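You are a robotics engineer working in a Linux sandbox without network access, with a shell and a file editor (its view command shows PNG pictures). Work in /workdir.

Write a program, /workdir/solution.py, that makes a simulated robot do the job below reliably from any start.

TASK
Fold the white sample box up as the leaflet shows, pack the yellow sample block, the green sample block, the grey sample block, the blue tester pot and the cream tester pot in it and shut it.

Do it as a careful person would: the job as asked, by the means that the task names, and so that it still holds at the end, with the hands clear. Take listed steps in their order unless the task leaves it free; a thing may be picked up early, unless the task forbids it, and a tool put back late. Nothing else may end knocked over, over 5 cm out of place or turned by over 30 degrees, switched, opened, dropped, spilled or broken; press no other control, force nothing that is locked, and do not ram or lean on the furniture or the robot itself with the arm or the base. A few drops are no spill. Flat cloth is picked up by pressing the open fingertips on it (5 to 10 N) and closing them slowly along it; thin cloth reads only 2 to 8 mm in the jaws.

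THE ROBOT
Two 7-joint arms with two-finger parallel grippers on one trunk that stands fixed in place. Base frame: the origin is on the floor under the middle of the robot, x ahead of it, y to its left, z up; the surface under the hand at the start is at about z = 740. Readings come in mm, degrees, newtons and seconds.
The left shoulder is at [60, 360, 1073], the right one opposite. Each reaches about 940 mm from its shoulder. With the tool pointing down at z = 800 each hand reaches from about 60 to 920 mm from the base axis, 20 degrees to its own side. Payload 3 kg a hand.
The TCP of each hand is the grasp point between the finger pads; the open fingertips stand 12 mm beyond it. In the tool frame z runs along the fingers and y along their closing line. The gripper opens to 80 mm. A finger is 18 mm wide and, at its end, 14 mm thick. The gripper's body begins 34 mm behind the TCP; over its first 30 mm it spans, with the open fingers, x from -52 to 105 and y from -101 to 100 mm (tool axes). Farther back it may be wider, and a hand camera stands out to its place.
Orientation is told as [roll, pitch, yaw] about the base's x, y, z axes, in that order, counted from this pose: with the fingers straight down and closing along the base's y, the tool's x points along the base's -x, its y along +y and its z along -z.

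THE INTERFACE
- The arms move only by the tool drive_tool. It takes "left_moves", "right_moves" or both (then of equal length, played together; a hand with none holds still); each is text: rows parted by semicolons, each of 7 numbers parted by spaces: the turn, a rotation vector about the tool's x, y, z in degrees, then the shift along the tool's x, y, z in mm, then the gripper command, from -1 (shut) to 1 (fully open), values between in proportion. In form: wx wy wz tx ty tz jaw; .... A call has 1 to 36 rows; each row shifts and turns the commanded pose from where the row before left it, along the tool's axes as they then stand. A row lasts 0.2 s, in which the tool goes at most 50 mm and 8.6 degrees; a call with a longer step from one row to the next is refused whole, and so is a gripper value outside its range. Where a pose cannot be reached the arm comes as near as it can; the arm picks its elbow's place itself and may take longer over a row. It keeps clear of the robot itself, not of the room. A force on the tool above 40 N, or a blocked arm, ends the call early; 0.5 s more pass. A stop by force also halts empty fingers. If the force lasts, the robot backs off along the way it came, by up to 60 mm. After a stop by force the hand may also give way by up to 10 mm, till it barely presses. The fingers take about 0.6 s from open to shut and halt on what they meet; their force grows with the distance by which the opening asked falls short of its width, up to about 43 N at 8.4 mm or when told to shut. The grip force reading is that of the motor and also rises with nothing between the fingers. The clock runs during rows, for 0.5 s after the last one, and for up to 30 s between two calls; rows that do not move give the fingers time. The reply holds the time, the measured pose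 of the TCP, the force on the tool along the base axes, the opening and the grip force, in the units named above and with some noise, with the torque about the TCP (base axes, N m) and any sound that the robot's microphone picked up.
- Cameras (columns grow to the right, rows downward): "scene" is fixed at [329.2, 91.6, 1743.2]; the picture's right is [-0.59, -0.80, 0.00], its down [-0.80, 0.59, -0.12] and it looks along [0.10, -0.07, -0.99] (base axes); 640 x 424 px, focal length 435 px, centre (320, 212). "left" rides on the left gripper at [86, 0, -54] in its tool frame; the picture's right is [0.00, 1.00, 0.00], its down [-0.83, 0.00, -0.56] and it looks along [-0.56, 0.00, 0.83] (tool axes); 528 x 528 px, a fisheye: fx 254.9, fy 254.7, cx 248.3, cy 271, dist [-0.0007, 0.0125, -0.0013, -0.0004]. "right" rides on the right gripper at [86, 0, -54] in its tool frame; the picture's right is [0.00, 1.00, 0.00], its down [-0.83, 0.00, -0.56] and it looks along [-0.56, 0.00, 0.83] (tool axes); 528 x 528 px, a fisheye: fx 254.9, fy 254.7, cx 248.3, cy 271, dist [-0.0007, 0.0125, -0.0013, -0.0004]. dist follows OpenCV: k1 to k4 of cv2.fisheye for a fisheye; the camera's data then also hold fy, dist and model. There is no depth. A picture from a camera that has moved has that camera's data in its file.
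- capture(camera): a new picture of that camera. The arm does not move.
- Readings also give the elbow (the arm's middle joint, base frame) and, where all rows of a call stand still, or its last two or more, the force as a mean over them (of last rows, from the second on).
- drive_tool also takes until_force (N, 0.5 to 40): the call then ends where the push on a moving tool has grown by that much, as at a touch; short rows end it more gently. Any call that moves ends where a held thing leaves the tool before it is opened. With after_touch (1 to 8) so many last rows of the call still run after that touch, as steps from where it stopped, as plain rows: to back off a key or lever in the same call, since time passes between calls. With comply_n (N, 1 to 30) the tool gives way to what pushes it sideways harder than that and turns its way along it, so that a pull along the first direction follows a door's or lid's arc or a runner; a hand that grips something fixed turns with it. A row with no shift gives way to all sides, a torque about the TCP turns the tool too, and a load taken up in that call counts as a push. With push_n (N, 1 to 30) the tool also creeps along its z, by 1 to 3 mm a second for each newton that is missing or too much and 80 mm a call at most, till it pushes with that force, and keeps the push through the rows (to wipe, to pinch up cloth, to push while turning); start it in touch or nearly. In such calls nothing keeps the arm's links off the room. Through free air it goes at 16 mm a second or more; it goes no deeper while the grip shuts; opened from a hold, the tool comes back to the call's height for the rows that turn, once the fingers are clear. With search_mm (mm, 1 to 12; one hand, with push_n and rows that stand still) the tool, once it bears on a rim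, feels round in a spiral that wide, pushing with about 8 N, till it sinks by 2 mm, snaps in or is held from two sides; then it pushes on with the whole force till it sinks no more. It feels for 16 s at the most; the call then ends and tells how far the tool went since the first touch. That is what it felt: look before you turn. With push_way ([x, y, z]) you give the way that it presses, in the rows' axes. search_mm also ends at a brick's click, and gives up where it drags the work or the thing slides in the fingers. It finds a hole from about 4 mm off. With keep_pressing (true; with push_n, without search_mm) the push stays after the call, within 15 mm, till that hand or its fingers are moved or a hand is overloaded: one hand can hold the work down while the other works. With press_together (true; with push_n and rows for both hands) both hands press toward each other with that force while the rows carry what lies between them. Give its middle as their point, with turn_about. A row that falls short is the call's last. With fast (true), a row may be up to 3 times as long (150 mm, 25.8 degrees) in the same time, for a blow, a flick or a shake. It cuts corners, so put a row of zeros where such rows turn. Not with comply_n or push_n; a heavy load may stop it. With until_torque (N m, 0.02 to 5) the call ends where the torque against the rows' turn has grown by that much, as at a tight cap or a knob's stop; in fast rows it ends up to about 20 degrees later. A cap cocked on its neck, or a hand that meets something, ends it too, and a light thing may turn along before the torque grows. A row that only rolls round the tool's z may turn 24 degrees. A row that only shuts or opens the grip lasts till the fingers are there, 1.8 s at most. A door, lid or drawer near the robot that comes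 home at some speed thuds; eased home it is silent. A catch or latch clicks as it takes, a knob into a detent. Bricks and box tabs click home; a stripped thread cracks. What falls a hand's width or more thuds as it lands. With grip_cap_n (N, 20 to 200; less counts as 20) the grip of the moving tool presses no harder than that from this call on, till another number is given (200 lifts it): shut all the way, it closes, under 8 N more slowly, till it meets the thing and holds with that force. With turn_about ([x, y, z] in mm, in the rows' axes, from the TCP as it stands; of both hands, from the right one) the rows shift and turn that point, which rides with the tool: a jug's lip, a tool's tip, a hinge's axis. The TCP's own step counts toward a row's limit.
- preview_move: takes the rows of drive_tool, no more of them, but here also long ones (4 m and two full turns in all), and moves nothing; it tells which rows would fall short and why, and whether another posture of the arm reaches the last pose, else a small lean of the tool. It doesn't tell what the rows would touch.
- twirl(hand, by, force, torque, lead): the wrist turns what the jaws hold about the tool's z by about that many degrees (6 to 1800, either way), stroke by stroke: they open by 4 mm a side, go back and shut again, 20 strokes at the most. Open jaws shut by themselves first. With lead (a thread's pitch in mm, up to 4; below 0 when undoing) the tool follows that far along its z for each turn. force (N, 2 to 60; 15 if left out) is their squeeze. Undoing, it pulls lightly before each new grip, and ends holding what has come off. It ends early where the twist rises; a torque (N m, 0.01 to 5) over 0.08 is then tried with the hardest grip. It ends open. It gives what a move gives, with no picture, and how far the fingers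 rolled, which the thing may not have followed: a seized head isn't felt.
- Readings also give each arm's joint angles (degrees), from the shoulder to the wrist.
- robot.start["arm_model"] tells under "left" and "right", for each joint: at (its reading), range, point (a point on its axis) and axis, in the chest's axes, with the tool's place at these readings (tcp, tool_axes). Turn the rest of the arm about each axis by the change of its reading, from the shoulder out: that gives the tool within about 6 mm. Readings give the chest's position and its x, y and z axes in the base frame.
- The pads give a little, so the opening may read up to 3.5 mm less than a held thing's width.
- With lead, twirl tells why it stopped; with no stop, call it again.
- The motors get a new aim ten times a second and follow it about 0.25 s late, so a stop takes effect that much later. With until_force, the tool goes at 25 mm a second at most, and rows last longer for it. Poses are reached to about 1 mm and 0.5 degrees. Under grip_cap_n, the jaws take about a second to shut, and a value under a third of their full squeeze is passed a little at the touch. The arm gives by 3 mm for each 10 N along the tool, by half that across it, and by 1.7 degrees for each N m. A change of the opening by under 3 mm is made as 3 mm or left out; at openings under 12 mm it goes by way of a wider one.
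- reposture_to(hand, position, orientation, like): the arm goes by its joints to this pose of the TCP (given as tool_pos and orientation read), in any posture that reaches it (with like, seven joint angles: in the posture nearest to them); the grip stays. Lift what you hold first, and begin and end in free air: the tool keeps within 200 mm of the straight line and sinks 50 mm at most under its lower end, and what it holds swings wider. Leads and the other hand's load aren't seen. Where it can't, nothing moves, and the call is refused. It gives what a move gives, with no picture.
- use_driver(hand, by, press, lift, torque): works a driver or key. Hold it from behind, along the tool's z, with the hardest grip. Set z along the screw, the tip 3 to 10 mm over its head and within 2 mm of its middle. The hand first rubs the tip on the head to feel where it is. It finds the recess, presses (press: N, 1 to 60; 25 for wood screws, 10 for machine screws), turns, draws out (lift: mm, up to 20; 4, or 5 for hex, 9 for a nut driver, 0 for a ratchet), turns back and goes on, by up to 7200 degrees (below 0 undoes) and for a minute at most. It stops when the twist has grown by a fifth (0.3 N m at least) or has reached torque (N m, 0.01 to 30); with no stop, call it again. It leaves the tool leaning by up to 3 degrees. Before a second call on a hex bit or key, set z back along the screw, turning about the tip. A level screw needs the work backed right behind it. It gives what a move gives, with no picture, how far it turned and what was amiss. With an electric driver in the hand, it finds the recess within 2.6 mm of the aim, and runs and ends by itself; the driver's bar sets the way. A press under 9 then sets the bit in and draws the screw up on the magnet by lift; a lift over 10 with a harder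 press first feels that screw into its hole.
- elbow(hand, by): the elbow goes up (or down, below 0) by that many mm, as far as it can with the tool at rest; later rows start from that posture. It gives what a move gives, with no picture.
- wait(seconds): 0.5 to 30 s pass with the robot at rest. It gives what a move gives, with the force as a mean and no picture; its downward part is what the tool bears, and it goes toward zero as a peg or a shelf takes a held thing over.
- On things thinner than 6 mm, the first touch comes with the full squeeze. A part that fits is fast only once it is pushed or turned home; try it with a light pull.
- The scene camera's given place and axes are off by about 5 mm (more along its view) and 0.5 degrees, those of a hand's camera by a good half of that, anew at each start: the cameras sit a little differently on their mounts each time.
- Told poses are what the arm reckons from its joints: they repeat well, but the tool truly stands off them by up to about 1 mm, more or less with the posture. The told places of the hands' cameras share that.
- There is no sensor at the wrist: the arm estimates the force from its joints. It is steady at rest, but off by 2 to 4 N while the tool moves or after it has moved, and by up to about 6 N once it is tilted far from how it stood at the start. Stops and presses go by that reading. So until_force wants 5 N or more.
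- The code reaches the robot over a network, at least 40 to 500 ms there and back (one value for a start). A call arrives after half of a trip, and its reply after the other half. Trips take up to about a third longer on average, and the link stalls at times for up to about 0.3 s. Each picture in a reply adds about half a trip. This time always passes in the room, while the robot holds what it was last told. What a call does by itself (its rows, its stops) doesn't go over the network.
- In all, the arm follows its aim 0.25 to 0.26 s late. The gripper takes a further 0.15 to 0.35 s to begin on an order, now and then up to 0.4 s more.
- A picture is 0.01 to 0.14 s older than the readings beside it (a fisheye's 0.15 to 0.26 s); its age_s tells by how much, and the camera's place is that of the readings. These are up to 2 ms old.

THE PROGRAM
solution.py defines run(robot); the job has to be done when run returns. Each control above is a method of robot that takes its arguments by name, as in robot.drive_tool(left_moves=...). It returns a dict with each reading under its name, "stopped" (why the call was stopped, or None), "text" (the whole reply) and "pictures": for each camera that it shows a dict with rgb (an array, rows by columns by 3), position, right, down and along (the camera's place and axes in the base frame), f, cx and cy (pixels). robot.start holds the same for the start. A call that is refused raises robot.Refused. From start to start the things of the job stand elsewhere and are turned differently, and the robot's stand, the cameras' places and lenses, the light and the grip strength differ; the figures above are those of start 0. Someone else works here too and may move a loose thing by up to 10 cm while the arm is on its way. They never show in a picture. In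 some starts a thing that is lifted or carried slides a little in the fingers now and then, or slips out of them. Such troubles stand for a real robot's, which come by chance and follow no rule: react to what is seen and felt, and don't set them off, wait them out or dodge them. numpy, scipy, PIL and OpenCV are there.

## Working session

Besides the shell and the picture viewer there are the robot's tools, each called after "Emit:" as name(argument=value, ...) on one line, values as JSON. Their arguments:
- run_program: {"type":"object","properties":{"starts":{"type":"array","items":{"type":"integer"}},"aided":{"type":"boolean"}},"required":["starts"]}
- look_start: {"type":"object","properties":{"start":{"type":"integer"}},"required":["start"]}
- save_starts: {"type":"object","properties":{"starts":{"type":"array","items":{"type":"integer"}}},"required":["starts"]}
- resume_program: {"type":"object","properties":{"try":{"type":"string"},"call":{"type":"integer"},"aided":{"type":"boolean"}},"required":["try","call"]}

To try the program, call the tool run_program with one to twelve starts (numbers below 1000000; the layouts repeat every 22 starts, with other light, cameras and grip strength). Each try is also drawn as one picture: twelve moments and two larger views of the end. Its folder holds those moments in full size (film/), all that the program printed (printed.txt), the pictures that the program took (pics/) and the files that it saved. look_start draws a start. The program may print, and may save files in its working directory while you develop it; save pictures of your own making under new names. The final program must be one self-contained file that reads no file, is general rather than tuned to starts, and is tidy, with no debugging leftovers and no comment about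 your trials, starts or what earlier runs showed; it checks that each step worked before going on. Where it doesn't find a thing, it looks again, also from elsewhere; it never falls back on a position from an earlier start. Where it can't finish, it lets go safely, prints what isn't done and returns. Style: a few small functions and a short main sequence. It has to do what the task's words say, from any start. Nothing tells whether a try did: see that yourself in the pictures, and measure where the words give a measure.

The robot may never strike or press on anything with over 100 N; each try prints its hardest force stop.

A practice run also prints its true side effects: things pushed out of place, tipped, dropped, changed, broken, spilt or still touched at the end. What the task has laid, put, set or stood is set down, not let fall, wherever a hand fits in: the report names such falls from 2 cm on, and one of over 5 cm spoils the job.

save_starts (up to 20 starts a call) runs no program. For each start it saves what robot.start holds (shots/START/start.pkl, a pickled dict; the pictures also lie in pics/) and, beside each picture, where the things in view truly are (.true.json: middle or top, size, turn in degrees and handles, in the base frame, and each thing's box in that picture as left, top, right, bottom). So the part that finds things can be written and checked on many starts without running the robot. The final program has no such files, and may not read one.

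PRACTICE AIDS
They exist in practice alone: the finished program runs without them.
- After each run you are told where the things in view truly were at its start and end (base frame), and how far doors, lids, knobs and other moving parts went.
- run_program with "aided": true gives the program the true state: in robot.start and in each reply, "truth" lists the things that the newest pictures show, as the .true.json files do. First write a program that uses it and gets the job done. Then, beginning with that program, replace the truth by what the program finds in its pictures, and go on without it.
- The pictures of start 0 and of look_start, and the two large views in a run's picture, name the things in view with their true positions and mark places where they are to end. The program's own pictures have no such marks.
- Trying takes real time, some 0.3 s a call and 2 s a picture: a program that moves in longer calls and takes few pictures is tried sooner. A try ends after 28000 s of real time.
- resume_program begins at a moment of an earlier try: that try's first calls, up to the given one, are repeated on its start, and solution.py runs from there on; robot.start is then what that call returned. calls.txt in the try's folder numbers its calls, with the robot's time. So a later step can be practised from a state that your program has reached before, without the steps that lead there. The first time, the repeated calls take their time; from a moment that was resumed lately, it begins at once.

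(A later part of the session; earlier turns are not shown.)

```bash
cd /workdir; cat src/e_fold.py; cat dev/hook.py; cat mk
```

```text
# ---------------------------------------------------------------- folding

class Panel:
    """A panel of the blank and the finger edge that folds it, in the upright plane across its crease."""

    def __init__(self, box, crease, out, width, turn, wedge=0, edge=None):
        self.box, self.width = box, width
        self.crease, self.out = np.array([*crease, 0.0]), np.array([*out, 0.0])
        self.turn = rot(np.cross(Z, self.out), wedge) @ turn
        self.edge = np.array(edge or (low_corner(turn), -14 * np.sign(turn[:, 1] @ self.out), TIP))

    def at(self, u, z):
        return self.box.pose(self.crease + self.out * u + Z * z, self.turn, self.edge)

    def behind(self, angle, radius):
        c, s = cs(angle)
        return self.at(radius * c + 1.5 * s, 1.5 + radius * s - 1.5 * c)

    def read(self, arm):
        p, R = arm.pose
        d = self.box.local(p + R @ self.box.flip @ self.edge) - self.crease
        return d @ self.out, d[2]

    def lifting(self, low, end):
        L = self.width
        return [self.at(L + 8, 3)] + [self.at((L - 4) * cs(a)[0], max(3, (L - 3) * cs(a)[1] - low - a / 18)) for a in range(10, end + 1, 7)]


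def scoop(arm, panel, later, give=5.5, more=2.5):
    """Press on a flat panel's cut edge and lift it by friction, so that a finger can get under it."""
    L, give = panel.width, give + .4 * arm.bench.attempt
    arm.approach(0, panel.at(L + 7, 0), *later)
    arm.move(panel.at(L + 7, 5))
    arm.move(panel.at(L + 7, -2), step=2)
    floor, aim = panel.read(arm)[1] - 1, L + 1.5 - give
    for _ in range(4):
        arm.move(panel.at(aim, floor), step=3)
        edge = panel.read(arm)[0]
        load = edge - aim
        if edge < L - 9:
            return arm.move(panel.at(L + 8, 3), step=10)
        if -.3 < load - give < 1:
            break
        aim -= 1.1 * (give - load)

    def arc(angle):
        c, s = cs(angle)
        press = load + more * np.interp(angle, (0, 10, 22, 40), (0, 1, 1, -1))
        return panel.at(edge - L + (L - press) * c, floor + (L - press + press * c) * s)

    c, s = cs(45)
    arm.move(*map(arc, np.r_[np.arange(0, 20, 85 / L), np.arange(20, 47, 170 / L)]))
    note('scoop', floor + 1, edge - L, load, np.hypot(*np.subtract(panel.read(arm), (edge - L, 0))) - L)
    arm.move(panel.at((L + 6) * c, (L + 6) * s), panel.at(L + 8, (L + 6) * s), step=10)


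def overbend(arm, panel, peak, dwell):
    """Push a lifted panel past upright and hold it there, since the card springs back."""
    L = panel.width
    way = panel.lifting(6, 80) + [panel.behind(a, L - 9) for a in [*range(90, peak, 8), peak]]
    arm.move(way[0])
    arm.move(*way[1:], step=8)
    arm.robot.wait(seconds=dwell)
    arm.move(*[panel.behind(a, L - 9) for a in range(peak, 70, -20)], panel.at(15, L + 15), step=15)


def half(shape, s):
    return shape[shape[:, 0] * s > 0]


def fold_side(bench, s):
    flat = np.vstack([LID, FRONT, half(SIDES, -min(s, 0))])
    box = prepare(bench, np.vstack([flat, half(SIDES, s)]), 195 - 45 * s, -25, [(150, -28), (-150, -28)])
    hold(bench.back, (-31 * s, 59, 3), stance(-90, -5), 57 - 7 * s)
    panel = Panel(box, (81.5 * s, -28), (s, 0), 47, stance(90, 15))
    scoop(bench.front, Panel(box, (81.5 * s, -28), (s, 0), 47, stance(90, 15), -3), [panel.behind(153, 38)])
    overbend(bench.front, panel, 153, 28)
    bench.front.rest()
    bench.check_gone(half(SIDES, s), flat)


def fold_ear(bench, sx, sy):
    """Pinch an ear and turn it about its crease."""
    box = prepare(bench, np.vstack([LID, FRONT]), 178, -5)
    arm, holder = (bench.front, bench.back)[::-sy]

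    def pose(angle, yaw, up=41):
        swing = rot(Y, 8 * sx) @ rot(Z, sx * sy * angle)
        return box.pose([81.5 * sx, 78.3 * sy, 1.5] + swing @ [0, 38 * sy - 2, up], swing @ stance(yaw), (0, 0, 0))

    hold(holder, (0, 30 - 180 * sy, 3), stance(90 * sy, 10 * sy), 80)
    ways = {yaw: [pose(angle, yaw) for angle in range(0, 150, 21)] for yaw in (90, -90)}
    yaw = max(ways, key=lambda yaw: arm.plan(*ways[yaw])[1])
    arm.approach(50, *ways[yaw])
    arm.move(pose(0, yaw), step=20)
    arm.grip(0, grip_cap_n=20)
    arm.check_pinch()
    arm.move(*[pose(angle, yaw) for angle in np.linspace(0, 146, 20)[1:]])
    arm.robot.wait(seconds=10)
    arm.check_pinch()
    arm.move(*[pose(angle, yaw) for angle in np.linspace(146, 85, 9)[1:]])
    arm.grip(25)
    arm.move(pose(85, yaw, 110))
    arm.rest()


def fold_front(bench):
    """Raise the front wall, roll its inner wall over the ears and press the tabs home with the palm."""
    box, arm, turn = prepare(bench, np.vstack([LID, FRONT]), 190, -5, [(50, -205)]), bench.front, stance(180)

    def finger(angle, back):
        (c, s), (c2, s2) = cs(angle), cs(2 * angle)
        return box.pose((50, -81.5 + 6.6 * s + 33 * s2 - 1.5 * c2 - back, 48.8 + 6.6 * c + 33 * c2 + 1.5 * s2), turn)

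    hold(bench.back, (-20, 80, 3), stance(0), 80)
    scoop(arm, Panel(box, (50, -112.5), (0, -1), 70, stance(180, 0, 6), -2), [finger(35, 39)], 5, 2)
    way = Panel(box, (50, -81.5), (0, -1), 101, turn).lifting(10, 87)
    arm.move(way[0])
    arm.move(*way[1:], step=12)
    arm.move(*[finger(angle, 14) for angle in range(0, 40, 5)], step=8)
    for jaw in (16, 32, 50):
        arm.move(*[finger(35, 14 + jaw / 2)] * 3, jaw=jaw)
    for angle, jaw in ((42, 50), (48, 52), (54, 51), (60, 41), (66, 35), (72, 30)):
        arm.move(*[finger(angle, jaw / 2)] * 3, jaw=jaw)
    arm.move(box.pose((50, -68.4, 12.5), turn), step=4)
    bench.back.rise(15)
    for _ in range(4):
        arm.move(*[box.pose((50, -78.2, 14.5), turn)] * 4, jaw=0, grip_cap_n=200)
        if arm.width < 6:
            raise Trouble('the front wall is not between the fingers')
        arm.grip(14)
        arm.touch(box.pose((50, -78.2, 1), turn), 12)
        arm.move(*[arm.aim] * 8, push_n=22)
        arm.aim = arm.pose
        if bench.clicks:
            return arm.grip(40)
    raise Trouble('the tabs did not click home')


def raise_back(bench):
    """Fold the back crease by tipping the tray over while the lid is held flat."""
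    box, arm = prepare(bench, LID, 190, -170), bench.front

    def finger(angle, press):
        return box.pose([0, 81.5, 1.5] + rot(X, -angle) @ [0, press - 164.5, 12], stance(90, 10), (-9, 0, TIP))

    hold(bench.back, (0, 254, 2), stance(-90, -20), 80, 22)
    arm.approach(0, finger(0, -15), finger(45, 2), finger(92, 2))
    arm.move(above(finger(0, -15), 20), finger(0, -8))
    arm.move(finger(0, 4), step=3)
    arm.move(*[finger(angle, 4 if angle < 30 else 2) for angle in np.linspace(0, 92, 36)[1:]])
    arm.robot.wait(seconds=20)
    arm.move(*[finger(angle, 1) for angle in range(92, 55, -3)], finger(56, -25))
    arm.rest()
    bench.check_gone(TRAY, LID)


def fold_flap(bench):
    """Bend the flap only a little: its spring against the front wall is what keeps the lid shut."""
    box = prepare(bench, LID, 190, -170, [(0, 343)])
    hold(bench.front, (0, 147, 2), stance(90), 80, 28)
    lifted = Panel(box, (0, 281.3), (0, 1), 39, stance(-90, -8), edge=(-9, 0, TIP))
    scoop(bench.back, Panel(box, (0, 281.3), (0, 1), 39, stance(0, 0, 8), -3), [lifted.at(47, 3)], 4.5, 1.5)
    overbend(bench.back, lifted, 96, .5)
    bench.back.rest()
    bench.check_gone(FLAP, WINGS)


def fold_wing(bench, s, rest):
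    box = prepare(bench, np.vstack([half(WINGS, s), half(WINGS, 1)]), 212 - 23 * s, -170, [(137 * s, 244)])
    hold(bench.front, (-10 * s, 147, 2), stance(90), 70, 28)
    lifted = Panel(box, (77 * s, 248), (s, 0), 38, stance(-90, -15))
    scoop(bench.back, Panel(box, (77 * s, 240), (s, 0), 38, stance(-90, -8), -3), [lifted.behind(160, 29)], 4.5, 1.5)
    overbend(bench.back, lifted, 160, 15)
    bench.back.rest()
    bench.check_gone(half(WINGS, s), rest)


def set_upright(bench):
    carry_tray(bench, bench.find_box(BENT_FLAP), 40)
    bench.find_box(TRAY)


def shut(bench):
    """Swing the lid over, steer its flap in behind the front wall and press it level."""
    box, front, back = prepare(bench, TRAY, 190, -120), bench.front, bench.back

    def lid(angle):
        c, s = cs(angle)
        hinge, radius, up = (1.5, 195 + angle / 12, 22) if angle <= 70 else (1.5, 179, 0)
        if angle > 90:
            hinge, radius = 48.3, np.interp(angle, (94, 118), (132, 92))
        return box.pose((0, 81.5 + radius * c + 1.5 * s, hinge + radius * s - 1.5 * c), stance(-90, -20), (-9, 0, TIP - up))

    def flap(angle, radius=38, back=0):
        (c, s), (c2, s2) = cs(22), cs(angle)
        return box.pose((0, 81.5 - 153 * c - radius * c2 - back, 48.3 + 153 * s - radius * s2), stance(90, 24), (-9, 0, TIP - 8))

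    hold(front, (0, -80, 51), stance(90, 28), 70, 10)
    back.go(box.pose((0, 340, 150), stance(-90, -20)), *map(lid, range(26, 183, 26)))
    back.move(lid(26), jaw=0)
    back.move(*map(lid, range(30, 132, 4)), step=15)
    front.rise(56)
    front.move(flap(0, 90), jaw=60)
    back.move(*map(lid, [*range(134, 159, 4), 159]), step=15)
    front.move(flap(26, 70), flap(26, 45), step=15)
    front.move(flap(26, 39), *map(flap, range(29, 88, 3)), step=3)
    for angle, way in ((161, 1), (163, 3), (165, 5), (167, 6.5), (169, 8)):
        back.move(lid(angle), step=1.5)
        front.move(flap(86, 38, way), step=3)
    front.move(flap(86, 38, 20), step=3)
    front.move(flap(0, 130))
    back.move(*map(lid, range(170, 183)))
    back.robot.wait(seconds=20)
    back.move(above(back.aim, 25), step=2)


# ---------------------------------------------------------------- the job

def steps():
    """The job as (what is done, function, arguments), in the leaflet's order."""
    return [('find the blank', get_ready),
            *[('fold a side up', fold_side, s) for s in (-1, 1)],
            *[('fold an ear in', fold_ear, sx, sy) for sy in (-1, 1) for sx in (1, -1)],
            ('fold the front wall', fold_front),
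            ('fold the back wall up', raise_back),
            ('fold the flap in', fold_flap),
            ('fold the near wing in', fold_wing, -1, half(WINGS, 1)),
            ('fold the far wing in', fold_wing, 1, BENT_FLAP),
            ('set the box on its base', set_upright),
            *[(f'pack a {slot[0]}', pack, slot) for slot in SLOTS],
            ('shut the lid', shut)]


def insist(bench, step, *arguments):
    """Do a step, and begin it again from a new look when it goes wrong."""
    for bench.attempt in range(5):
        try:
            step(bench, *arguments)
            return True
        except (Trouble, bench.robot.Refused) as trouble:
            print('Trouble:', trouble)
    return False


def run(robot):
    bench, todo = Bench(robot), steps()
    while todo and insist(bench, *todo[0][1:]):
        todo.pop(0)
    insist(bench, Bench.rest)
    print('Not done: ' + ', '.join(step[0] for step in todo) if todo else 'The box is folded, packed and shut.')


# ================================================================ DEV HOOK
import json, time, traceback
TRUTH, CALLS, CLOCK, SHOWN = {}, [0], [0], {}


say = print


def print(*a, **k):
    with open('log.txt', 'a') as f:
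        say(*a, file=f, **k)
    if a and str(a[0]).startswith(('FAILED', 'Trouble', 'END')):
        say(STEP[0], *[str(x)[:110] for x in a])


STEP = [0]


def peek(tag, arm):
    if PEEK:
        r = arm.bench.robot.wait(seconds=.5)
        for a in arm.bench.arms:
            arm.bench.robot.capture(camera=a.name)
        print('     ', tag, 'tip', np.round(arm.bench.box.local(arm.pose[0] + arm.pose[1][:, 2] * TIP), 1), 'w', arm.width, 'F', np.round(r[arm.name + '_wrist_force']), end='')
        hinges()


def note(tag, *v):
    print('   ', tag, *[np.round(x, 1) if not isinstance(x, str) else x for x in v])


class Spy:
    def __init__(self, robot):
        self.r, self.start, self.Refused = robot, robot.start, robot.Refused

    def __getattr__(self, name):
        def call(**k):
            r = getattr(self.r, name)(**k)
            CALLS[0] += 1
            CLOCK[0] = r.get('time_s', CLOCK[0])
            if name == 'capture':
                TRUTH.update({t['name']: dict(t, at=CALLS[0]) for t in r.get('truth', [])})
            if (r.get('stopped') and ('until_force' not in k or 'its limit' in r['text'])) or 'out of reach' in r['text']:
                print('    !! call', CALLS[0], ['%s:%d' % (f.name, f.lineno) for f in traceback.extract_stack()[-4:-2]], str(r['stopped'])[:70], [l[:150] for l in r['text'].split('\n') if 'out of reach' in l])
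            if 'heard' in r['text']:
                print('    >> call', CALLS[0], [l for l in r['text'].split('\n') if 'heard' in l])
            return r
        return call


def hinges():
    b = TRUTH.get('white sample box')
    if b:
        now = {''.join(w[0] for w in n[17:].split()): round(t.get('now', 0)) for n, t in sorted(TRUTH.items()) if n.startswith('white sample box ')}
        now['tilt'] = round(b['tilt'])
        print('', *['%s=%d' % (k, v) for k, v in now.items() if abs(v - SHOWN.get(k, 0)) > 1], end='')
        SHOWN.update({k: v for k, v in now.items() if abs(v - SHOWN.get(k, 0)) > 1})
    print()


def err(name, x, y, yaw, period=360):
    t = TRUTH.get(name)
    return '%s(%.1f %.1f %.1f)' % (name.split()[0], x - t['centre'][0], y - t['centre'][1], wrap(yaw - t['yaw'], period)) if t else ''


def spy(owner, name, after):
    f = owner[name] if isinstance(owner, dict) else getattr(owner, name)

    def g(*a, **k):
        r = f(*a, **k)
        after(r, *a)
        return r
    g.__name__ = name
    owner.__setitem__(name, g) if isinstance(owner, dict) else setattr(owner, name, g)


SCORE, SCORES = [0], []
spy(globals(), 'fit', lambda r, *a: SCORE.__setitem__(0, r[1]))
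spy(Bench, 'find_box', lambda r, b, *a: (print('    call', CALLS[0], 'box', np.round([r.x, r.y, r.yaw], 1), *SCORES, err('white sample box', r.x, r.y, r.yaw, 180)[5:], end=''), hinges(), SCORES.clear()))
def items_seen(r, b, *a):
    bad = [err(n, i.frame.x, i.frame.y, i.frame.yaw * i.block, 180 if i.block else 1e-3) for n, i in b.items.items() if n in TRUTH and np.hypot(*(i.frame.origin[:2] - TRUTH[n]['centre'][:2])) > 5.5]
    if bad or len(b.items) + len(b.packed) < 5:
        print('    items', len(b.items), *bad)


spy(Bench, 'find_items', items_seen)
spy(Bench, 'fit_box', lambda r, b, v, shape, far, step: SCORES.append('%d:%.2f' % (far, r[1])))
spy(Bench, 'find_leaflet', lambda r, b, f: note('leaflet', [b.leaflet.x, b.leaflet.y, b.leaflet.yaw], SCORE[0] * 10))
spy(Bench, 'find_end', lambda r, b: note('end', b.end))
spy(globals(), 'calibrate', lambda r, *a: note('mount', r))
spy(globals(), 'take', lambda r, b, arm, item, *a: note('took', item.name, arm.name, arm.width, err(item.name, b.items[item.name].frame.x, b.items[item.name].frame.y, b.items[item.name].frame.yaw, 180)))


def save(*a):
    say(*a, file=open('states.txt', 'a'), flush=True)


def dump(b):
    F = lambda f: f and [round(float(v), 2) for v in (f.x, f.y, f.yaw)] + [f.side]
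    return json.dumps(dict(call=CALLS[0], leaflet=F(b.leaflet), end=b.end and float(b.end), box=F(b.box), upright=b.upright, packed=b.packed, clicks=b.clicks,
                           items={n: F(i.frame)[:3] for n, i in b.items.items()}, mounts=[np.round(a.mount, 2).tolist() for a in b.arms]))


def run(robot):
    b = Bench(Spy(robot))
    if STATE:
        CALLS[0] = STATE['call']
        b.leaflet, b.box, b.upright, b.packed = Frame(*STATE['leaflet']), Frame(*STATE['box']), STATE['upright'], STATE['packed']
        b.end = STATE['end']
        b.items = {n: Item(n, *v) for n, v in STATE['items'].items()}
        b.back, b.front = b.arms[::b.box.side]
        for a, m in zip(b.arms, STATE['mounts']):
            a.mount = np.array(m)
    if 'test' in globals():
        return test(b)
    for i, (name, step, *arguments) in list(enumerate(steps()))[FIRST:LAST + 1]:
        save('STATE', i, dump(b))
        STEP[0] = i
        print('==', i, name, 't=%d' % CLOCK[0], 'cpu=%d' % time.process_time())
        try:
            assert insist(b, step, *arguments)
        except Exception as e:
            print('FAILED', repr(e), [(f.name, f.lineno) for f in traceback.extract_tb(e.__traceback__)][1:])
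            break
    else:
        b.rest()
        save('STATE', i + 1, dump(b))
    for c in ('left', 'right', 'scene'):
        b.robot.capture(camera=c)
    hinges()
    print('END', CALLS[0], *['%s=%d' % kv for kv in SHOWN.items()])
#!/usr/bin/env python3
"""./mk [last] | ./mk RUN FIRST [LAST] | ./mk final"""
import os, sys, glob, json
a=sys.argv[1:]; src=''.join(open(f).read() for f in sorted(glob.glob('/workdir/src/[a-e]_*.py')))
if a==['final']: open('/workdir/solution.py','w').write(src); sys.exit()
state,first,last=None,0,99
if len(a)==1: last=int(a[0])
if len(a)>1:
    d=glob.glob('/workdir/runs/%03d_start%s'%(int(a[0].split(':')[0]),(a[0]+':*').split(':')[1]))[0]; first=int(a[1]); last=int(a[2]) if len(a)>2 else 99
    state=[json.loads(l.split(' ',2)[2]) for l in open(d+'/states.txt') if l.startswith('STATE %d '%first)][-1]
    print('resume',d.split('/')[-1],'call',state['call'])
open('/workdir/solution.py','w').write(src+open('/workdir/dev/hook.py').read()+'\nSTATE, FIRST, LAST, PEEK = %r, %d, %d, %r\n'%(state,first,last,bool(os.environ.get('PEEK'))))
```

```bash
cd /workdir; ./mk; cat dev/dry3.py; cat d3; cat dall; wc dev/mock.py
```

```text
import sys,json,pickle; sys.path[:0]=['.','dev']
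import numpy as np,glob
from mock import Mock
import why; WHY=len(sys.argv)>5
from multiprocessing import Pool
SRC=compile(''.join(open(f).read() for f in sorted(glob.glob('src/[a-e]_*.py'))),'sol','exec')
st=pickle.load(open('shots/12/start.pkl','rb'))
import os; SIDES=eval(os.environ.get("S","(1,-1)"))
NEED={'arm':15,'hand':5,'lim':3,'q4':32,'q6':5,'leaf':5,'door':10}
def one(a):
    i,leaf,side,gap,y=a
    G={'note':lambda *a:None}; exec(SRC,G); Frame=G['Frame']; L=Frame(*leaf[:3])
    m=Mock(st['left_joint angles'],st['right_joint angles'],(L(0,96,0)[:2],L.yaw)); m.tag=lambda:'x'
    b=G['Bench'](m); b.leaflet=L; m.door=leaf[3]+(100 if side<0 and leaf[3]<400 else 0); b.end=m.door-52; yaw=G['wrap'](L.yaw+90,180); Y=y*side
    b.box=Frame(L.x-np.tan(np.radians(yaw))*(Y-L.y)+gap*np.sign(L.yaw),Y,yaw,side); b.back,b.front=b.arms[::side]
    rd=G['Panel'].read; G['Panel'].read=lambda p,arm:(max(rd(p,arm)[0],p.width+1),0.)
    G['Bench'].confirm=G['Bench'].check_gone=lambda *a:None
    WHY and why.install(G)
    G['prepare']=lambda *a:b.box;
    n,f,*args=G['steps']()[i]
    try: b.rest(); m.rec={}; f(b,*args); b.rest()
    except G['Trouble'] as e: return '%9s'%('T'+str(e)[4])
    R=m.rec['x']
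    if R['err'][0]<-.5: return '%9s'%'err'
    k=min(NEED,key=lambda k:R[k][0]-NEED[k]); return '%9s'%('%s%+d'%(k,R[k][0]-NEED[k]))
if __name__=='__main__':
    ops,leafs,gaps,ys=map(eval,sys.argv[1:5])
    with Pool(2) as P:
        for i in ops:
            print('op',i,' y:',ys,'(side +1 | side -1)')
            for leaf in leafs:
                for gap in gaps:
                    r=P.map(one,[(i,leaf,side,gap,y) for side in SIDES for y in ys]); n=len(ys)
                    print(leaf[0],gap,''.join(r[:n]),' |',''.join(r[n:]))
#!/bin/bash
OMP_NUM_THREADS=1 python3 -u /workdir/dev/dry3.py "$@" 2>&1 | tail -40
#!/bin/bash
# mock over layouts
echo "$@" | tr ' ' '\n' | OMP_NUM_THREADS=1 xargs -P2 -I{} sh -c 'timeout 280 python3 dev/dry2.py {} > /tmp/dry{}.txt 2>&1'
for s in "$@"; do grep -v '^   ' /tmp/dry$s.txt | tail -${N:-5} | cut -c1-150; grep '^   [0-9R]' /tmp/dry$s.txt | cut -c1-110 | head -${N:-5}; done
 121  395 7334 dev/mock.py
```

Emit:
run_program(starts=[2,0,16,21], aided=true)

```text
start 2: the program ran to its end; ended at 1718 s after 842 calls; force stops 3, the hardest at 40 N; side effects: none; picture: runs/064_start2/film.png
truly, at the start (base frame, mm): white sample box middle [434.0, 49.0, 741.0], turned 159.0 degrees; yellow sample block middle [598.0, 226.0, 749.0], turned -42.0 degrees; white sample box inside top [434.0, 47.0, 743.0], turned 159.0 degrees; green sample block middle [634.0, 76.0, 749.0], turned 110.0 degrees; grey sample block middle [620.0, -25.0, 749.0], turned -24.0 degrees; blue tester pot middle [584.0, -123.0, 749.0], turned -66.0 degrees; cream tester pot middle [573.0, -242.0, 749.0], turned 89.0 degrees; sprayer pump barrel middle [804.0, 393.0, 815.0], turned -60.0 degrees; white sample box inner wall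 middle [491.0, 197.0, 741.0], turned to 0.0 degrees (shut 90.0, open 0.0); orange scrap tray middle [540.0, 480.0, 752.0], turned -90.0 degrees; white sample box wall top middle [481.0, 172.0, 741.0], turned to -0.0 degrees (shut 90.0, open 0.0); white sample box left front ear middle [571.0, 112.0, 741.0], turned to -0.0 degrees (shut 90.0, open 0.0); white sample box front wall middle [472.0, 147.0, 741.0], turned to -0.0 degrees (shut 90.0, open 0.0); leaflet middle [797.0, -22.0, 873.0], turned -87.0 degrees; white sample box left lid wing middle [449.0, -180.0, 741.0], turned to 0.0 degrees (shut 90.0, open 0.0); white sample box right front ear middle [374.0, 186.0, 741.0], turned to -0.0 degrees (shut 90.0, open 0.0)
truly, at the end (base frame, mm): white sample box middle [435.0, 132.0, 741.0], turned -175.0 degrees; white sample box inside top [436.0, 131.0, 743.0], turned -175.0 degrees; white sample box wall top middle [429.0, 211.0, 788.0], turned to 91.7 degrees (shut 90.0, open 0.0); sprayer pump barrel middle [804.0, 393.0, 815.0], turned -60.0 degrees; white sample box left side middle [517.0, 139.0, 765.0], turned to 89.6 degrees (shut 90.0, open 0.0); white sample box left lid wing middle [512.0, 134.0, 768.0], turned to 92.2 degrees (shut 90.0, open 0.0); utility room door lever middle [866.0, -591.0, 1021.0], turned to -0.0 degrees (shut 0.0, open 40.0); white sample box front wall middle [429.0, 214.0, 765.0], turned to 89.4 degrees (shut 90.0, open 0.0); white sample box inner wall middle [429.0, 207.0, 765.0], turned to 87.4 degrees (shut 90.0, open 0.0); white sample box lid flap middle [430.0, 202.0, 764.0], turned to 85.2 degrees (shut 90.0, open 0.0); white sample box lid middle [436.0, 125.0, 786.0], turned to 94.5 degrees (shut 90.0, open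 0.0); orange scrap tray middle [540.0, 480.0, 752.0], turned -90.0 degrees
truly, parts that move: white sample box inner wall turns from 90 (shut) to 0 (open) degrees: 0 at the start, -0.9 to 107.2 on the way, 87.4 at the end; white sample box wall top turns from 90 (shut) to 0 (open) degrees: -0 at the start, -0.3 to 97.4 on the way, 91.7 at the end; white sample box left front ear turns from 90 (shut) to 0 (open) degrees: -0 at the start, -14 to 145.9 on the way, 89.6 at the end; white sample box front wall turns from 90 (shut) to 0 (open) degrees: -0 at the start, -0.2 to 91.2 on the way, 89.4 at the end; white sample box left lid wing turns from 90 (shut) to 0 (open) degrees: 0 at the start, 0 to 154.9 on the way, 92.2 at the end; white sample box right front ear turns from 90 (shut) to 0 (open) degrees: -0 at the start, -14.7 to 145.8 on the way, 89.6 at the end; white sample box left side turns from 90 (shut) to 0 (open) degrees: 0 at the start, 0 to 141.2 on the way, 89.6 at the end; utility room door lever turns from 0 (shut) to 40 (open) degrees: -0 at the start, -0 to -0 on the way, -0 at the end
8 Trouble: the right arm was held up
17 Trouble: the left arm was held up
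18 Trouble: the left arm was held up
18 END 842 rs=89 ls=89 lfe=90 lbe=85 rfe=90 rbe=86 wt=92 fw=89 iw=87 tilt=0 bw=39 rlw=91 llw=93 lf=85 l=94

start 0: the program ran to its end; ended at 1701 s after 914 calls; force stops 5, the hardest at 44 N; side effects: none; picture: runs/064_start0/film.png
truly, at the start (base frame, mm): white sample box middle [379.0, 91.0, 742.0], turned -19.0 degrees; yellow sample block middle [633.0, 239.0, 749.0], turned 62.0 degrees; white sample box inside top [379.0, 92.0, 743.0], turned -19.0 degrees; green sample block middle [595.0, 147.0, 749.0], turned -93.0 degrees; grey sample block middle [646.0, 64.0, 749.0], turned -69.0 degrees; blue tester pot middle [531.0, -122.0, 749.0], turned 6.0 degrees; cream tester pot middle [524.0, -201.0, 749.0], turned -131.0 degrees; white sample box lid flap middle [477.0, 375.0, 741.0], turned to -0.0 degrees (shut 90.0, open 0.0); leaflet middle [811.0, 24.0, 873.0], turned -94.0 degrees; white sample box right lid wing middle [537.0, 256.0, 741.0], turned to 0.0 degrees (shut 90.0, open 0.0); white sample box lid middle [446.0, 285.0, 741.0], turned to 0.1 degrees (shut 90.0, open 0.0); utility room door lever middle [866.0, -491.0, 1021.0], turned to -0.0 degrees (shut 0.0, open 40.0); white sample box right front ear middle [443.0, -45.0, 742.0], turned to 0.0 degrees (shut 90.0, open 0.0); sprayer pump barrel middle [804.0, 493.0, 815.0], turned -60.0 degrees; white sample box right back ear middle [512.0, 155.0, 742.0], turned to -0.0 degrees (shut 90.0, open 0.0); white sample box left lid wing middle [357.0, 319.0, 741.0], turned to 0.0 degrees (shut 90.0, open 0.0)
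truly, at the end (base frame, mm): white sample box middle [446.0, -119.0, 741.0], turned -4.0 degrees; yellow sample block middle [401.0, -119.0, 752.0], turned -3.0 degrees; white sample box inside top [446.0, -118.0, 743.0], turned -4.0 degrees; green sample block middle [449.0, -67.0, 752.0], turned 86.0 degrees; grey sample block middle [653.0, 5.0, 749.0], turned -68.0 degrees; blue tester pot middle [444.0, -163.0, 752.0], turned -83.0 degrees; cream tester pot middle [447.0, -116.0, 752.0], turned -93.0 degrees; white sample box lid flap middle [462.0, 136.0, 865.0], turned to 47.5 degrees (shut 90.0, open 0.0); utility room door lever middle [866.0, -491.0, 1021.0], turned to -0.0 degrees (shut 0.0, open 40.0); white sample box wall top middle [441.0, -198.0, 789.0], turned to 88.8 degrees (shut 90.0, open 0.0); white sample box right front ear middle [494.0, -201.0, 765.0], turned to 89.6 degrees (shut 90.0, open 0.0); white sample box right lid wing middle [534.0, 55.0, 824.0], turned to 91.4 degrees (shut 90.0, open 0.0); white sample box front wall middle [441.0, -201.0, 765.0], turned to 89.4 degrees (shut 90.0, open 0.0); white sample box right side middle [528.0, -125.0, 765.0], turned to 89.1 degrees (shut 90.0, open 0.0); white sample box inner wall middle [441.0, -194.0, 765.0], turned to 90.3 degrees (shut 90.0, open 0.0); white sample box lid middle [458.0, 67.0, 807.0], turned to -1.6 degrees (shut 90.0, open 0.0)
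truly, parts that move: white sample box lid flap turns from 90 (shut) to 0 (open) degrees: -0 at the start, -0 to 93.9 on the way, 47.5 at the end; white sample box right lid wing turns from 90 (shut) to 0 (open) degrees: 0 at the start, 0 to 152.7 on the way, 91.4 at the end; white sample box lid turns from 90 (shut) to 0 (open) degrees: 0.1 at the start, -1.6 to 1.5 on the way, -1.6 at the end; utility room door lever turns from 0 (shut) to 40 (open) degrees: -0 at the start, -0 to -0 on the way, -0 at the end; white sample box right front ear turns from 90 (shut) to 0 (open) degrees: 0 at the start, -12.5 to 145.9 on the way, 89.6 at the end; white sample box right back ear turns from 90 (shut) to 0 (open) degrees: -0 at the start, -12.5 to 146.3 on the way, 86.2 at the end; white sample box left lid wing turns from 90 (shut) to 0 (open) degrees: 0 at the start, 0 to 154.8 on the way, 92.6 at the end; white sample box back wall turns from 90 (shut) to 0 (open) degrees: -0.1 at the start, -2 to 40.9 on the way, 32.9 at the end
1 Trouble: the left arm was held up
1 Trouble: the left arm was held up
7 Trouble: the right arm was held up
7 Trouble: the right arm was held up
8 Trouble: the left arm was held up
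17 Trouble: no block is to be seen
17 Trouble: no block is to be seen
17 Trouble: no block is to be seen
17 Trouble: no block is to be seen
17 Trouble: no block is to be seen
17 FAILED AssertionError() []
17 END 914 lbe=85 lfe=90 ls=89 rs=89 rfe=90 rbe=85 iw=90 wt=89 fw=89 tilt=0 bw=33 llw=93 lf=48 rlw=91 l=-2

start 16: the program ran to its end; ended at 1090 s after 608 calls; force stops 1, the hardest at 40 N; side effects: sample box is still touched; sample box inner is still touched; sample box lid is still touched; sample box left front ear is still touched; picture: runs/064_start16/film.png
truly, at the start (base frame, mm): white sample box middle [470.0, 126.0, 741.0], turned -161.0 degrees; yellow sample block middle [630.0, 253.0, 749.0], turned 22.0 degrees; white sample box inside top [470.0, 124.0, 743.0], turned -161.0 degrees; green sample block middle [816.0, 247.0, 749.0], turned 10.0 degrees; grey sample block middle [635.0, -34.0, 752.0], turned -180.0 degrees; blue tester pot middle [654.0, -265.0, 749.0], turned 109.0 degrees; cream tester pot middle [674.0, -187.0, 749.0], turned -84.0 degrees; white sample box lid flap middle [567.0, -159.0, 741.0], turned to 0.0 degrees (shut 90.0, open 0.0); leaflet middle [829.0, -31.0, 873.0], turned -94.0 degrees; white sample box left lid wing middle [627.0, -40.0, 741.0], turned to -0.0 degrees (shut 90.0, open 0.0); white sample box lid middle [536.0, -68.0, 741.0], turned to 0.0 degrees (shut 90.0, open 0.0); white sample box inner wall middle [418.0, 276.0, 741.0], turned to -0.0 degrees (shut 90.0, open 0.0); white sample box wall top middle [427.0, 251.0, 741.0], turned to -0.0 degrees (shut 90.0, open 0.0); white sample box left front ear middle [534.0, 262.0, 741.0], turned to -0.0 degrees (shut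 90.0, open 0.0); white sample box front wall middle [436.0, 226.0, 741.0], turned to -0.0 degrees (shut 90.0, open 0.0); white sample box right lid wing middle [447.0, -102.0, 741.0], turned to 0.0 degrees (shut 90.0, open 0.0)
truly, at the end (base frame, mm): white sample box middle [460.0, 30.0, 743.0], turned 161.0 degrees; yellow sample block middle [630.0, 253.0, 749.0], turned 22.0 degrees; white sample box inside top [459.0, 28.0, 744.0], turned 161.0 degrees; blue tester pot middle [654.0, -265.0, 749.0], turned 109.0 degrees; white sample box left front ear middle [537.0, 80.0, 769.0], turned to 102.0 degrees (shut 90.0, open 0.0); white sample box back wall middle [425.0, -69.0, 744.0], turned to -1.5 degrees (shut 90.0, open 0.0); white sample box left back ear middle [489.0, -65.0, 772.0], turned to 85.0 degrees (shut 90.0, open 0.0); white sample box inner wall middle [493.0, 125.0, 753.0], turned to 44.8 degrees (shut 90.0, open 0.0); white sample box front wall middle [495.0, 129.0, 745.0], turned to 8.2 degrees (shut 90.0, open 0.0); white sample box right back ear middle [379.0, -27.0, 771.0], turned to 84.6 degrees (shut 90.0, open 0.0); white sample box wall top middle [502.0, 149.0, 750.0], turned to 126.9 degrees (shut 90.0, open 0.0); white sample box left side middle [540.0, 2.0, 766.0], turned to 81.5 degrees (shut 90.0, open 0.0); white sample box right front ear middle [432.0, 117.0, 768.0], turned to 101.4 degrees (shut 90.0, open 0.0); white sample box lid middle [392.0, -164.0, 743.0], turned to -0.3 degrees (shut 90.0, open 0.0); white sample box left lid wing middle [481.0, -198.0, 743.0], turned to 0.1 degrees (shut 90.0, open 0.0); white sample box right side middle [381.0, 58.0, 766.0], turned to 83.7 degrees (shut 90.0, open 0.0)
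truly, parts that move: white sample box lid flap turns from 90 (shut) to 0 (open) degrees: 0 at the start, 0 to 0.2 on the way, 0.2 at the end; white sample box left lid wing turns from 90 (shut) to 0 (open) degrees: -0 at the start, -0 to 0.1 on the way, 0.1 at the end; white sample box lid turns from 90 (shut) to 0 (open) degrees: 0 at the start, -0.3 to 0.9 on the way, -0.3 at the end; white sample box inner wall turns from 90 (shut) to 0 (open) degrees: -0 at the start, -0.8 to 51.2 on the way, 44.8 at the end; white sample box wall top turns from 90 (shut) to 0 (open) degrees: -0 at the start, -0.3 to 133.5 on the way, 126.9 at the end; white sample box left front ear turns from 90 (shut) to 0 (open) degrees: -0 at the start, -13.2 to 146.5 on the way, 102 at the end; white sample box front wall turns from 90 (shut) to 0 (open) degrees: -0 at the start, -0.8 to 91.5 on the way, 8.2 at the end; white sample box right lid wing turns from 90 (shut) to 0 (open) degrees: 0 at the start, 0 to 0.1 on the way, 0.1 at the end
7 Trouble: the left arm was held up
7 Trouble: the front wall is not between the fingers
7 Trouble: the front wall is not between the fingers
7 Trouble: the front wall is not between the fingers
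7 Trouble: the front wall is not between the fingers
7 FAILED AssertionError() []
7 END 608 rbe=85 rfe=101 rs=83 ls=81 lfe=102 lbe=85 iw=45 wt=127 fw=8 bw=-2

start 21: the program ran to its end; ended at 1972 s after 898 calls; force stops 1, the hardest at 40 N; side effects: none; picture: runs/064_start21/film.png
truly, at the start (base frame, mm): white sample box middle [441.0, -51.0, 741.0], turned 159.0 degrees; yellow sample block middle [570.0, 179.0, 749.0], turned -111.0 degrees; white sample box inside top [440.0, -52.0, 743.0], turned 159.0 degrees; green sample block middle [633.0, 22.0, 751.0], turned 135.0 degrees; grey sample block middle [620.0, -140.0, 749.0], turned -78.0 degrees; blue tester pot middle [590.0, -207.0, 749.0], turned -85.0 degrees; cream tester pot middle [626.0, 102.0, 749.0], turned 24.0 degrees; white sample box left lid wing middle [455.0, -279.0, 741.0], turned to 0.0 degrees (shut 90.0, open 0.0); sprayer pump barrel middle [854.0, 343.0, 815.0], turned -60.0 degrees; white sample box left back ear middle [501.0, -186.0, 741.0], turned to 0.0 degrees (shut 90.0, open 0.0); orange scrap tray middle [590.0, 430.0, 752.0], turned -90.0 degrees; white sample box inner wall middle [498.0, 97.0, 741.0], turned to -0.0 degrees (shut 90.0, open 0.0); white sample box lid middle [367.0, -242.0, 741.0], turned to -0.0 degrees (shut 90.0, open 0.0); white sample box wall top middle [488.0, 72.0, 741.0], turned to -0.0 degrees (shut 90.0, open 0.0); white sample box left front ear middle [577.0, 12.0, 741.0], turned to -0.0 degrees (shut 90.0, open 0.0); white sample box lid flap middle [333.0, -332.0, 741.0], turned to 0.0 degrees (shut 90.0, open 0.0)
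truly, at the end (base frame, mm): white sample box middle [458.0, 124.0, 741.0], turned -172.0 degrees; white sample box inside top [458.0, 123.0, 743.0], turned -172.0 degrees; white sample box wall top middle [447.0, 202.0, 789.0], turned to 89.3 degrees (shut 90.0, open 0.0); white sample box left side middle [539.0, 136.0, 765.0], turned to 89.6 degrees (shut 90.0, open 0.0); orange scrap tray middle [590.0, 430.0, 752.0], turned -90.0 degrees; white sample box left lid wing middle [535.0, 130.0, 768.0], turned to 90.0 degrees (shut 90.0, open 0.0); white sample box front wall middle [446.0, 205.0, 765.0], turned to 89.4 degrees (shut 90.0, open 0.0); white sample box inner wall middle [447.0, 198.0, 765.0], turned to 89.9 degrees (shut 90.0, open 0.0); white sample box lid flap middle [448.0, 194.0, 765.0], turned to 85.4 degrees (shut 90.0, open 0.0); sprayer pump barrel middle [854.0, 343.0, 815.0], turned -60.0 degrees; white sample box lid middle [459.0, 117.0, 786.0], turned to 94.3 degrees (shut 90.0, open 0.0); brass gland middle [540.0, 620.0, 855.0], turned -90.0 degrees; blue packing ring middle [540.0, 620.0, 843.0], turned -90.0 degrees; worn piston seal middle [470.0, 470.0, 747.0], turned -90.0 degrees; leather packing ring middle [540.0, 620.0, 832.0], turned -90.0 degrees; leaflet middle [837.0, -72.0, 873.0], turned -82.0 degrees
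truly, parts that move: white sample box left lid wing turns from 90 (shut) to 0 (open) degrees: 0 at the start, 0 to 151.2 on the way, 90 at the end; white sample box left back ear turns from 90 (shut) to 0 (open) degrees: 0 at the start, -10.7 to 146.7 on the way, 90 at the end; white sample box inner wall turns from 90 (shut) to 0 (open) degrees: -0 at the start, -1.3 to 106.6 on the way, 89.9 at the end; white sample box lid turns from 90 (shut) to 0 (open) degrees: -0 at the start, -0.5 to 94.3 on the way, 94.3 at the end; white sample box wall top turns from 90 (shut) to 0 (open) degrees: -0 at the start, -0.3 to 97.5 on the way, 89.3 at the end; white sample box left front ear turns from 90 (shut) to 0 (open) degrees: -0 at the start, -10.7 to 146.4 on the way, 89.6 at the end; white sample box lid flap turns from 90 (shut) to 0 (open) degrees: 0 at the start, 0 to 122.2 on the way, 85.4 at the end; white sample box back wall turns from 90 (shut) to 0 (open) degrees: -0 at the start, -0.1 to 90.5 on the way, 87.4 at the end
1 Trouble: the right arm was held up
18 END 898 rbe=85 rfe=90 rs=89 ls=89 lfe=90 lbe=86 wt=89 fw=89 iw=90 tilt=0 bw=40 lf=85 rlw=94 llw=90 l=94
```

```bash
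cd /workdir; for s in 2 0 16 21; do echo "#### $s"; grep -n -B3 -A1 '!!' runs/064_start$s/log.txt | cut -c1-200; done
```

```text
#### 2
30-== 7 fold the front wall t=679 cpu=106
31-    call 331 box [439.9  12.2   2.9] 104:0.77 4:0.77 8:0.77 120:0.77 (-0.1 1.2 -0.1)
32-    scoop 0.2 -0.9 4.9 -0.8
33:    !! call 361 ['insist:954', 'fold_front:840'] stopped in row 3 (left hand): the held thing left the tool; the comman []
34-    >> call 371 ['heard: click, click']
--
36-    call 387 box [438.5  13.4   2.7] 104:0.74 4:0.74 8:0.76 120:0.76 (-0.5 0.4 -0.3) lfe=90 rbe=86 wt=90
37-    took blue tester pot right 40.7 blue(0.8 0.4 68.1)
38-    call 407 box [437.9  13.5   2.9] 8:0.76 120:0.76 (-1.1 0.5 -0.1) ls=89
39:    !! call 417 ['prepare:710', 'slide:675'] stopped in row 10 (right hand): the force on the tool passed its limit []
40-Trouble: the right arm was held up
--
73-    call 703 box [433.2 120.5   2.9] 8:0.83 120:0.83 (1.2 1.5 -0.1)
74-    took green sample block left 39.3 green(-1.1 -0.7 -0.4)
75-    call 723 box [433.2 118.8   2.9] 8:0.81 120:0.81 (1.2 -0.2 -0.1)
76:    !! call 728 ['g:1038', 'take:552'] stopped in row 2 (left hand): the force on the tool passed its limit a []
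77-Trouble: the left arm was held up
--
80-    took green sample block left 54.5 green(0.2 -0.5 0.7)
81-== 18 shut the lid t=1557 cpu=231
82-    call 772 box [433.9 119.2   3.1] 8:0.84 120:0.84 (0.9 1.2 0.1)
83:    !! call 786 ['shut:918', 'rise:320'] stopped in row 1 (left hand): the force on the tool passed its limit a []
84-Trouble: the left arm was held up
#### 0
16-    took cream tester pot right 40.7 cream(0.9 1.4 -54.2)
17-    call 98 box [380.8  89.8 -18.8] 8:0.43 120:0.43 (1.8 -1.2 0.2)
18-    items 4
19:    !! call 108 ['prepare:710', 'slide:675'] stopped in row 3 (left hand): the force on the tool passed its limit a []
20-Trouble: the left arm was held up
21-    call 117 box [385.8  80.6 -17.9] 104:0.43 4:0.43 8:0.45 120:0.45 (1.8 -1.4 0.1)
22-    items 4
23:    !! call 127 ['prepare:710', 'slide:675'] stopped in row 10 (left hand): the force on the tool passed its limit  []
24-Trouble: the left arm was held up
--
53-    call 391 box [454.1 -11.1  -4.5] 104:0.76 4:0.76 8:0.67 120:0.67 (1.1 -1.1 0.5)
54-    items 4
55-    scoop 0.3 -0.4 4.9 -0.9
56:    !! call 419 ['insist:954', 'fold_front:839'] stopped in row 1 (left hand): the force on the tool passed its limit a []
57-Trouble: the right arm was held up
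--
59-    items 4
60-    call 452 box [459.6  -4.5  -2.4] 104:0.36 4:0.36 8:0.44 120:0.44 (4.6 -1.5 0.6) ls=86 rs=84
61-    items 4
62:    !! call 479 ['insist:954', 'fold_front:839'] stopped in row 2 (right hand): the force on the tool passed its limit  []
63-Trouble: the right arm was held up
--
65-    items 4
66-    call 512 box [454.4  -4.5  -3.5] 104:0.34 4:0.33 8:0.43 120:0.43 (2.4 -1.5 0.5)
67-    items 4
68:    !! call 540 ['insist:954', 'fold_front:839'] stopped in row 3 (right hand): the held thing left the tool; the comma []
69-    >> call 547 ['heard: click, click']
70-== 8 fold the back wall up t=1015 cpu=183
71-    call 563 box [452.8  -4.4  -3.1] 104:0.41 4:0.41 8:0.71 120:0.71 (0.8 -0.4 -0.1) fw=89 rfe=90 wt=89
72-    items 4
73:    !! call 573 ['prepare:710', 'slide:675'] stopped in row 7 (left hand): the force on the tool passed its limit a []
74-Trouble: the left arm was held up
#### 16
39-    call 311 box [475.6  10.9  -2.9] 104:0.86 4:0.87 8:0.78 120:0.78 (0.6 -0.1 0.1)
40-    items 4
41-    scoop 0.1 -0.7 5.0 -1.0
42:    !! call 340 ['insist:954', 'fold_front:839'] stopped in row 3 (right hand): the force on the tool passed its limit  []
43-Trouble: the left arm was held up
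44:    !! call 342 ['let_go:380', 'rise:320'] stopped in row 2 (left hand): the held thing left the tool; the comman []
45-    call 355 box [478.  -14.9  -4.4] 104:0.71 4:0.71 8:0.10 120:0.55 (3.0 -0.9 -0.4) iw=19 rbe=85 wt=52
#### 21
16-    call 118 box [442.8 -49.5 -21. ] 8:0.46 120:0.46 (1.8 1.5 0.0)
17-    took blue tester pot right 40.6 blue(-1.1 -1.0 75.6)
18-    call 138 box [441.9 -51.  -20.9] 8:0.46 120:0.46 (0.9 0.0 0.1)
19:    !! call 148 ['prepare:710', 'slide:675'] stopped in row 2 (right hand): the force on the tool passed its limit  []
20-Trouble: the right arm was held up
```

```bash
cd /workdir; sed -n '552p;839p;840p;918p' solution.py; ls runs/064_start0; for c in 106 107 108 125 126 127 571 572 573; do grep -E "^ *$c[ .:]" runs/064_start0/calls.txt | cut -c1-260; done; head -c 600 runs/064_start0/calls.txt
```

```text
    arm.move(above(seen.grasp(turn), 60), above(seen.grasp(turn), 24), jaw=item.width(turn) + 14)
        arm.move(*[finger(angle, jaw / 2)] * 3, jaw=jaw)
    arm.move(box.pose((50, -68.4, 12.5), turn), step=4)
    front.rise(56)
calls.txt
film
film.png
log.txt
pics
printed.txt
solution.py
states.txt
106 179.3 s drive_tool
107 180.9 s drive_tool
108 182.0 s drive_tool
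125 208.4 s drive_tool
126 210.0 s drive_tool
127 212.6 s drive_tool
571 1050.3 s drive_tool
572 1051.9 s drive_tool
573 1053.8 s drive_tool
1 1.1 s wait
2 2.7 s drive_tool
3 5.8 s reposture_to
4 6.9 s wait
5 8.1 s drive_tool
6 10.8 s reposture_to
7 11.9 s wait
8 12.0 s capture
9 13.2 s wait
10 13.3 s capture
11 19.0 s reposture_to
12 20.1 s wait
13 20.2 s capture
14 23.0 s reposture_to
15 24.1 s wait
16 24.1 s capture
17 26.9 s reposture_to
18 28.0 s wait
19 28.1 s capture
20 29.3 s wait
21 30.1 s drive_tool
22 34.0 s reposture_to
23 39.9 s reposture_to
24 41.0 s wait
25 41.1 s capture
26 43.9 s reposture_to
27 45.0 s wait
28 45.1 s capture
29 47.9 s reposture_to
30 49.0 s wait
31 49.1 s capture
32 50.3 s wait
33 51.1 s drive_tool
```

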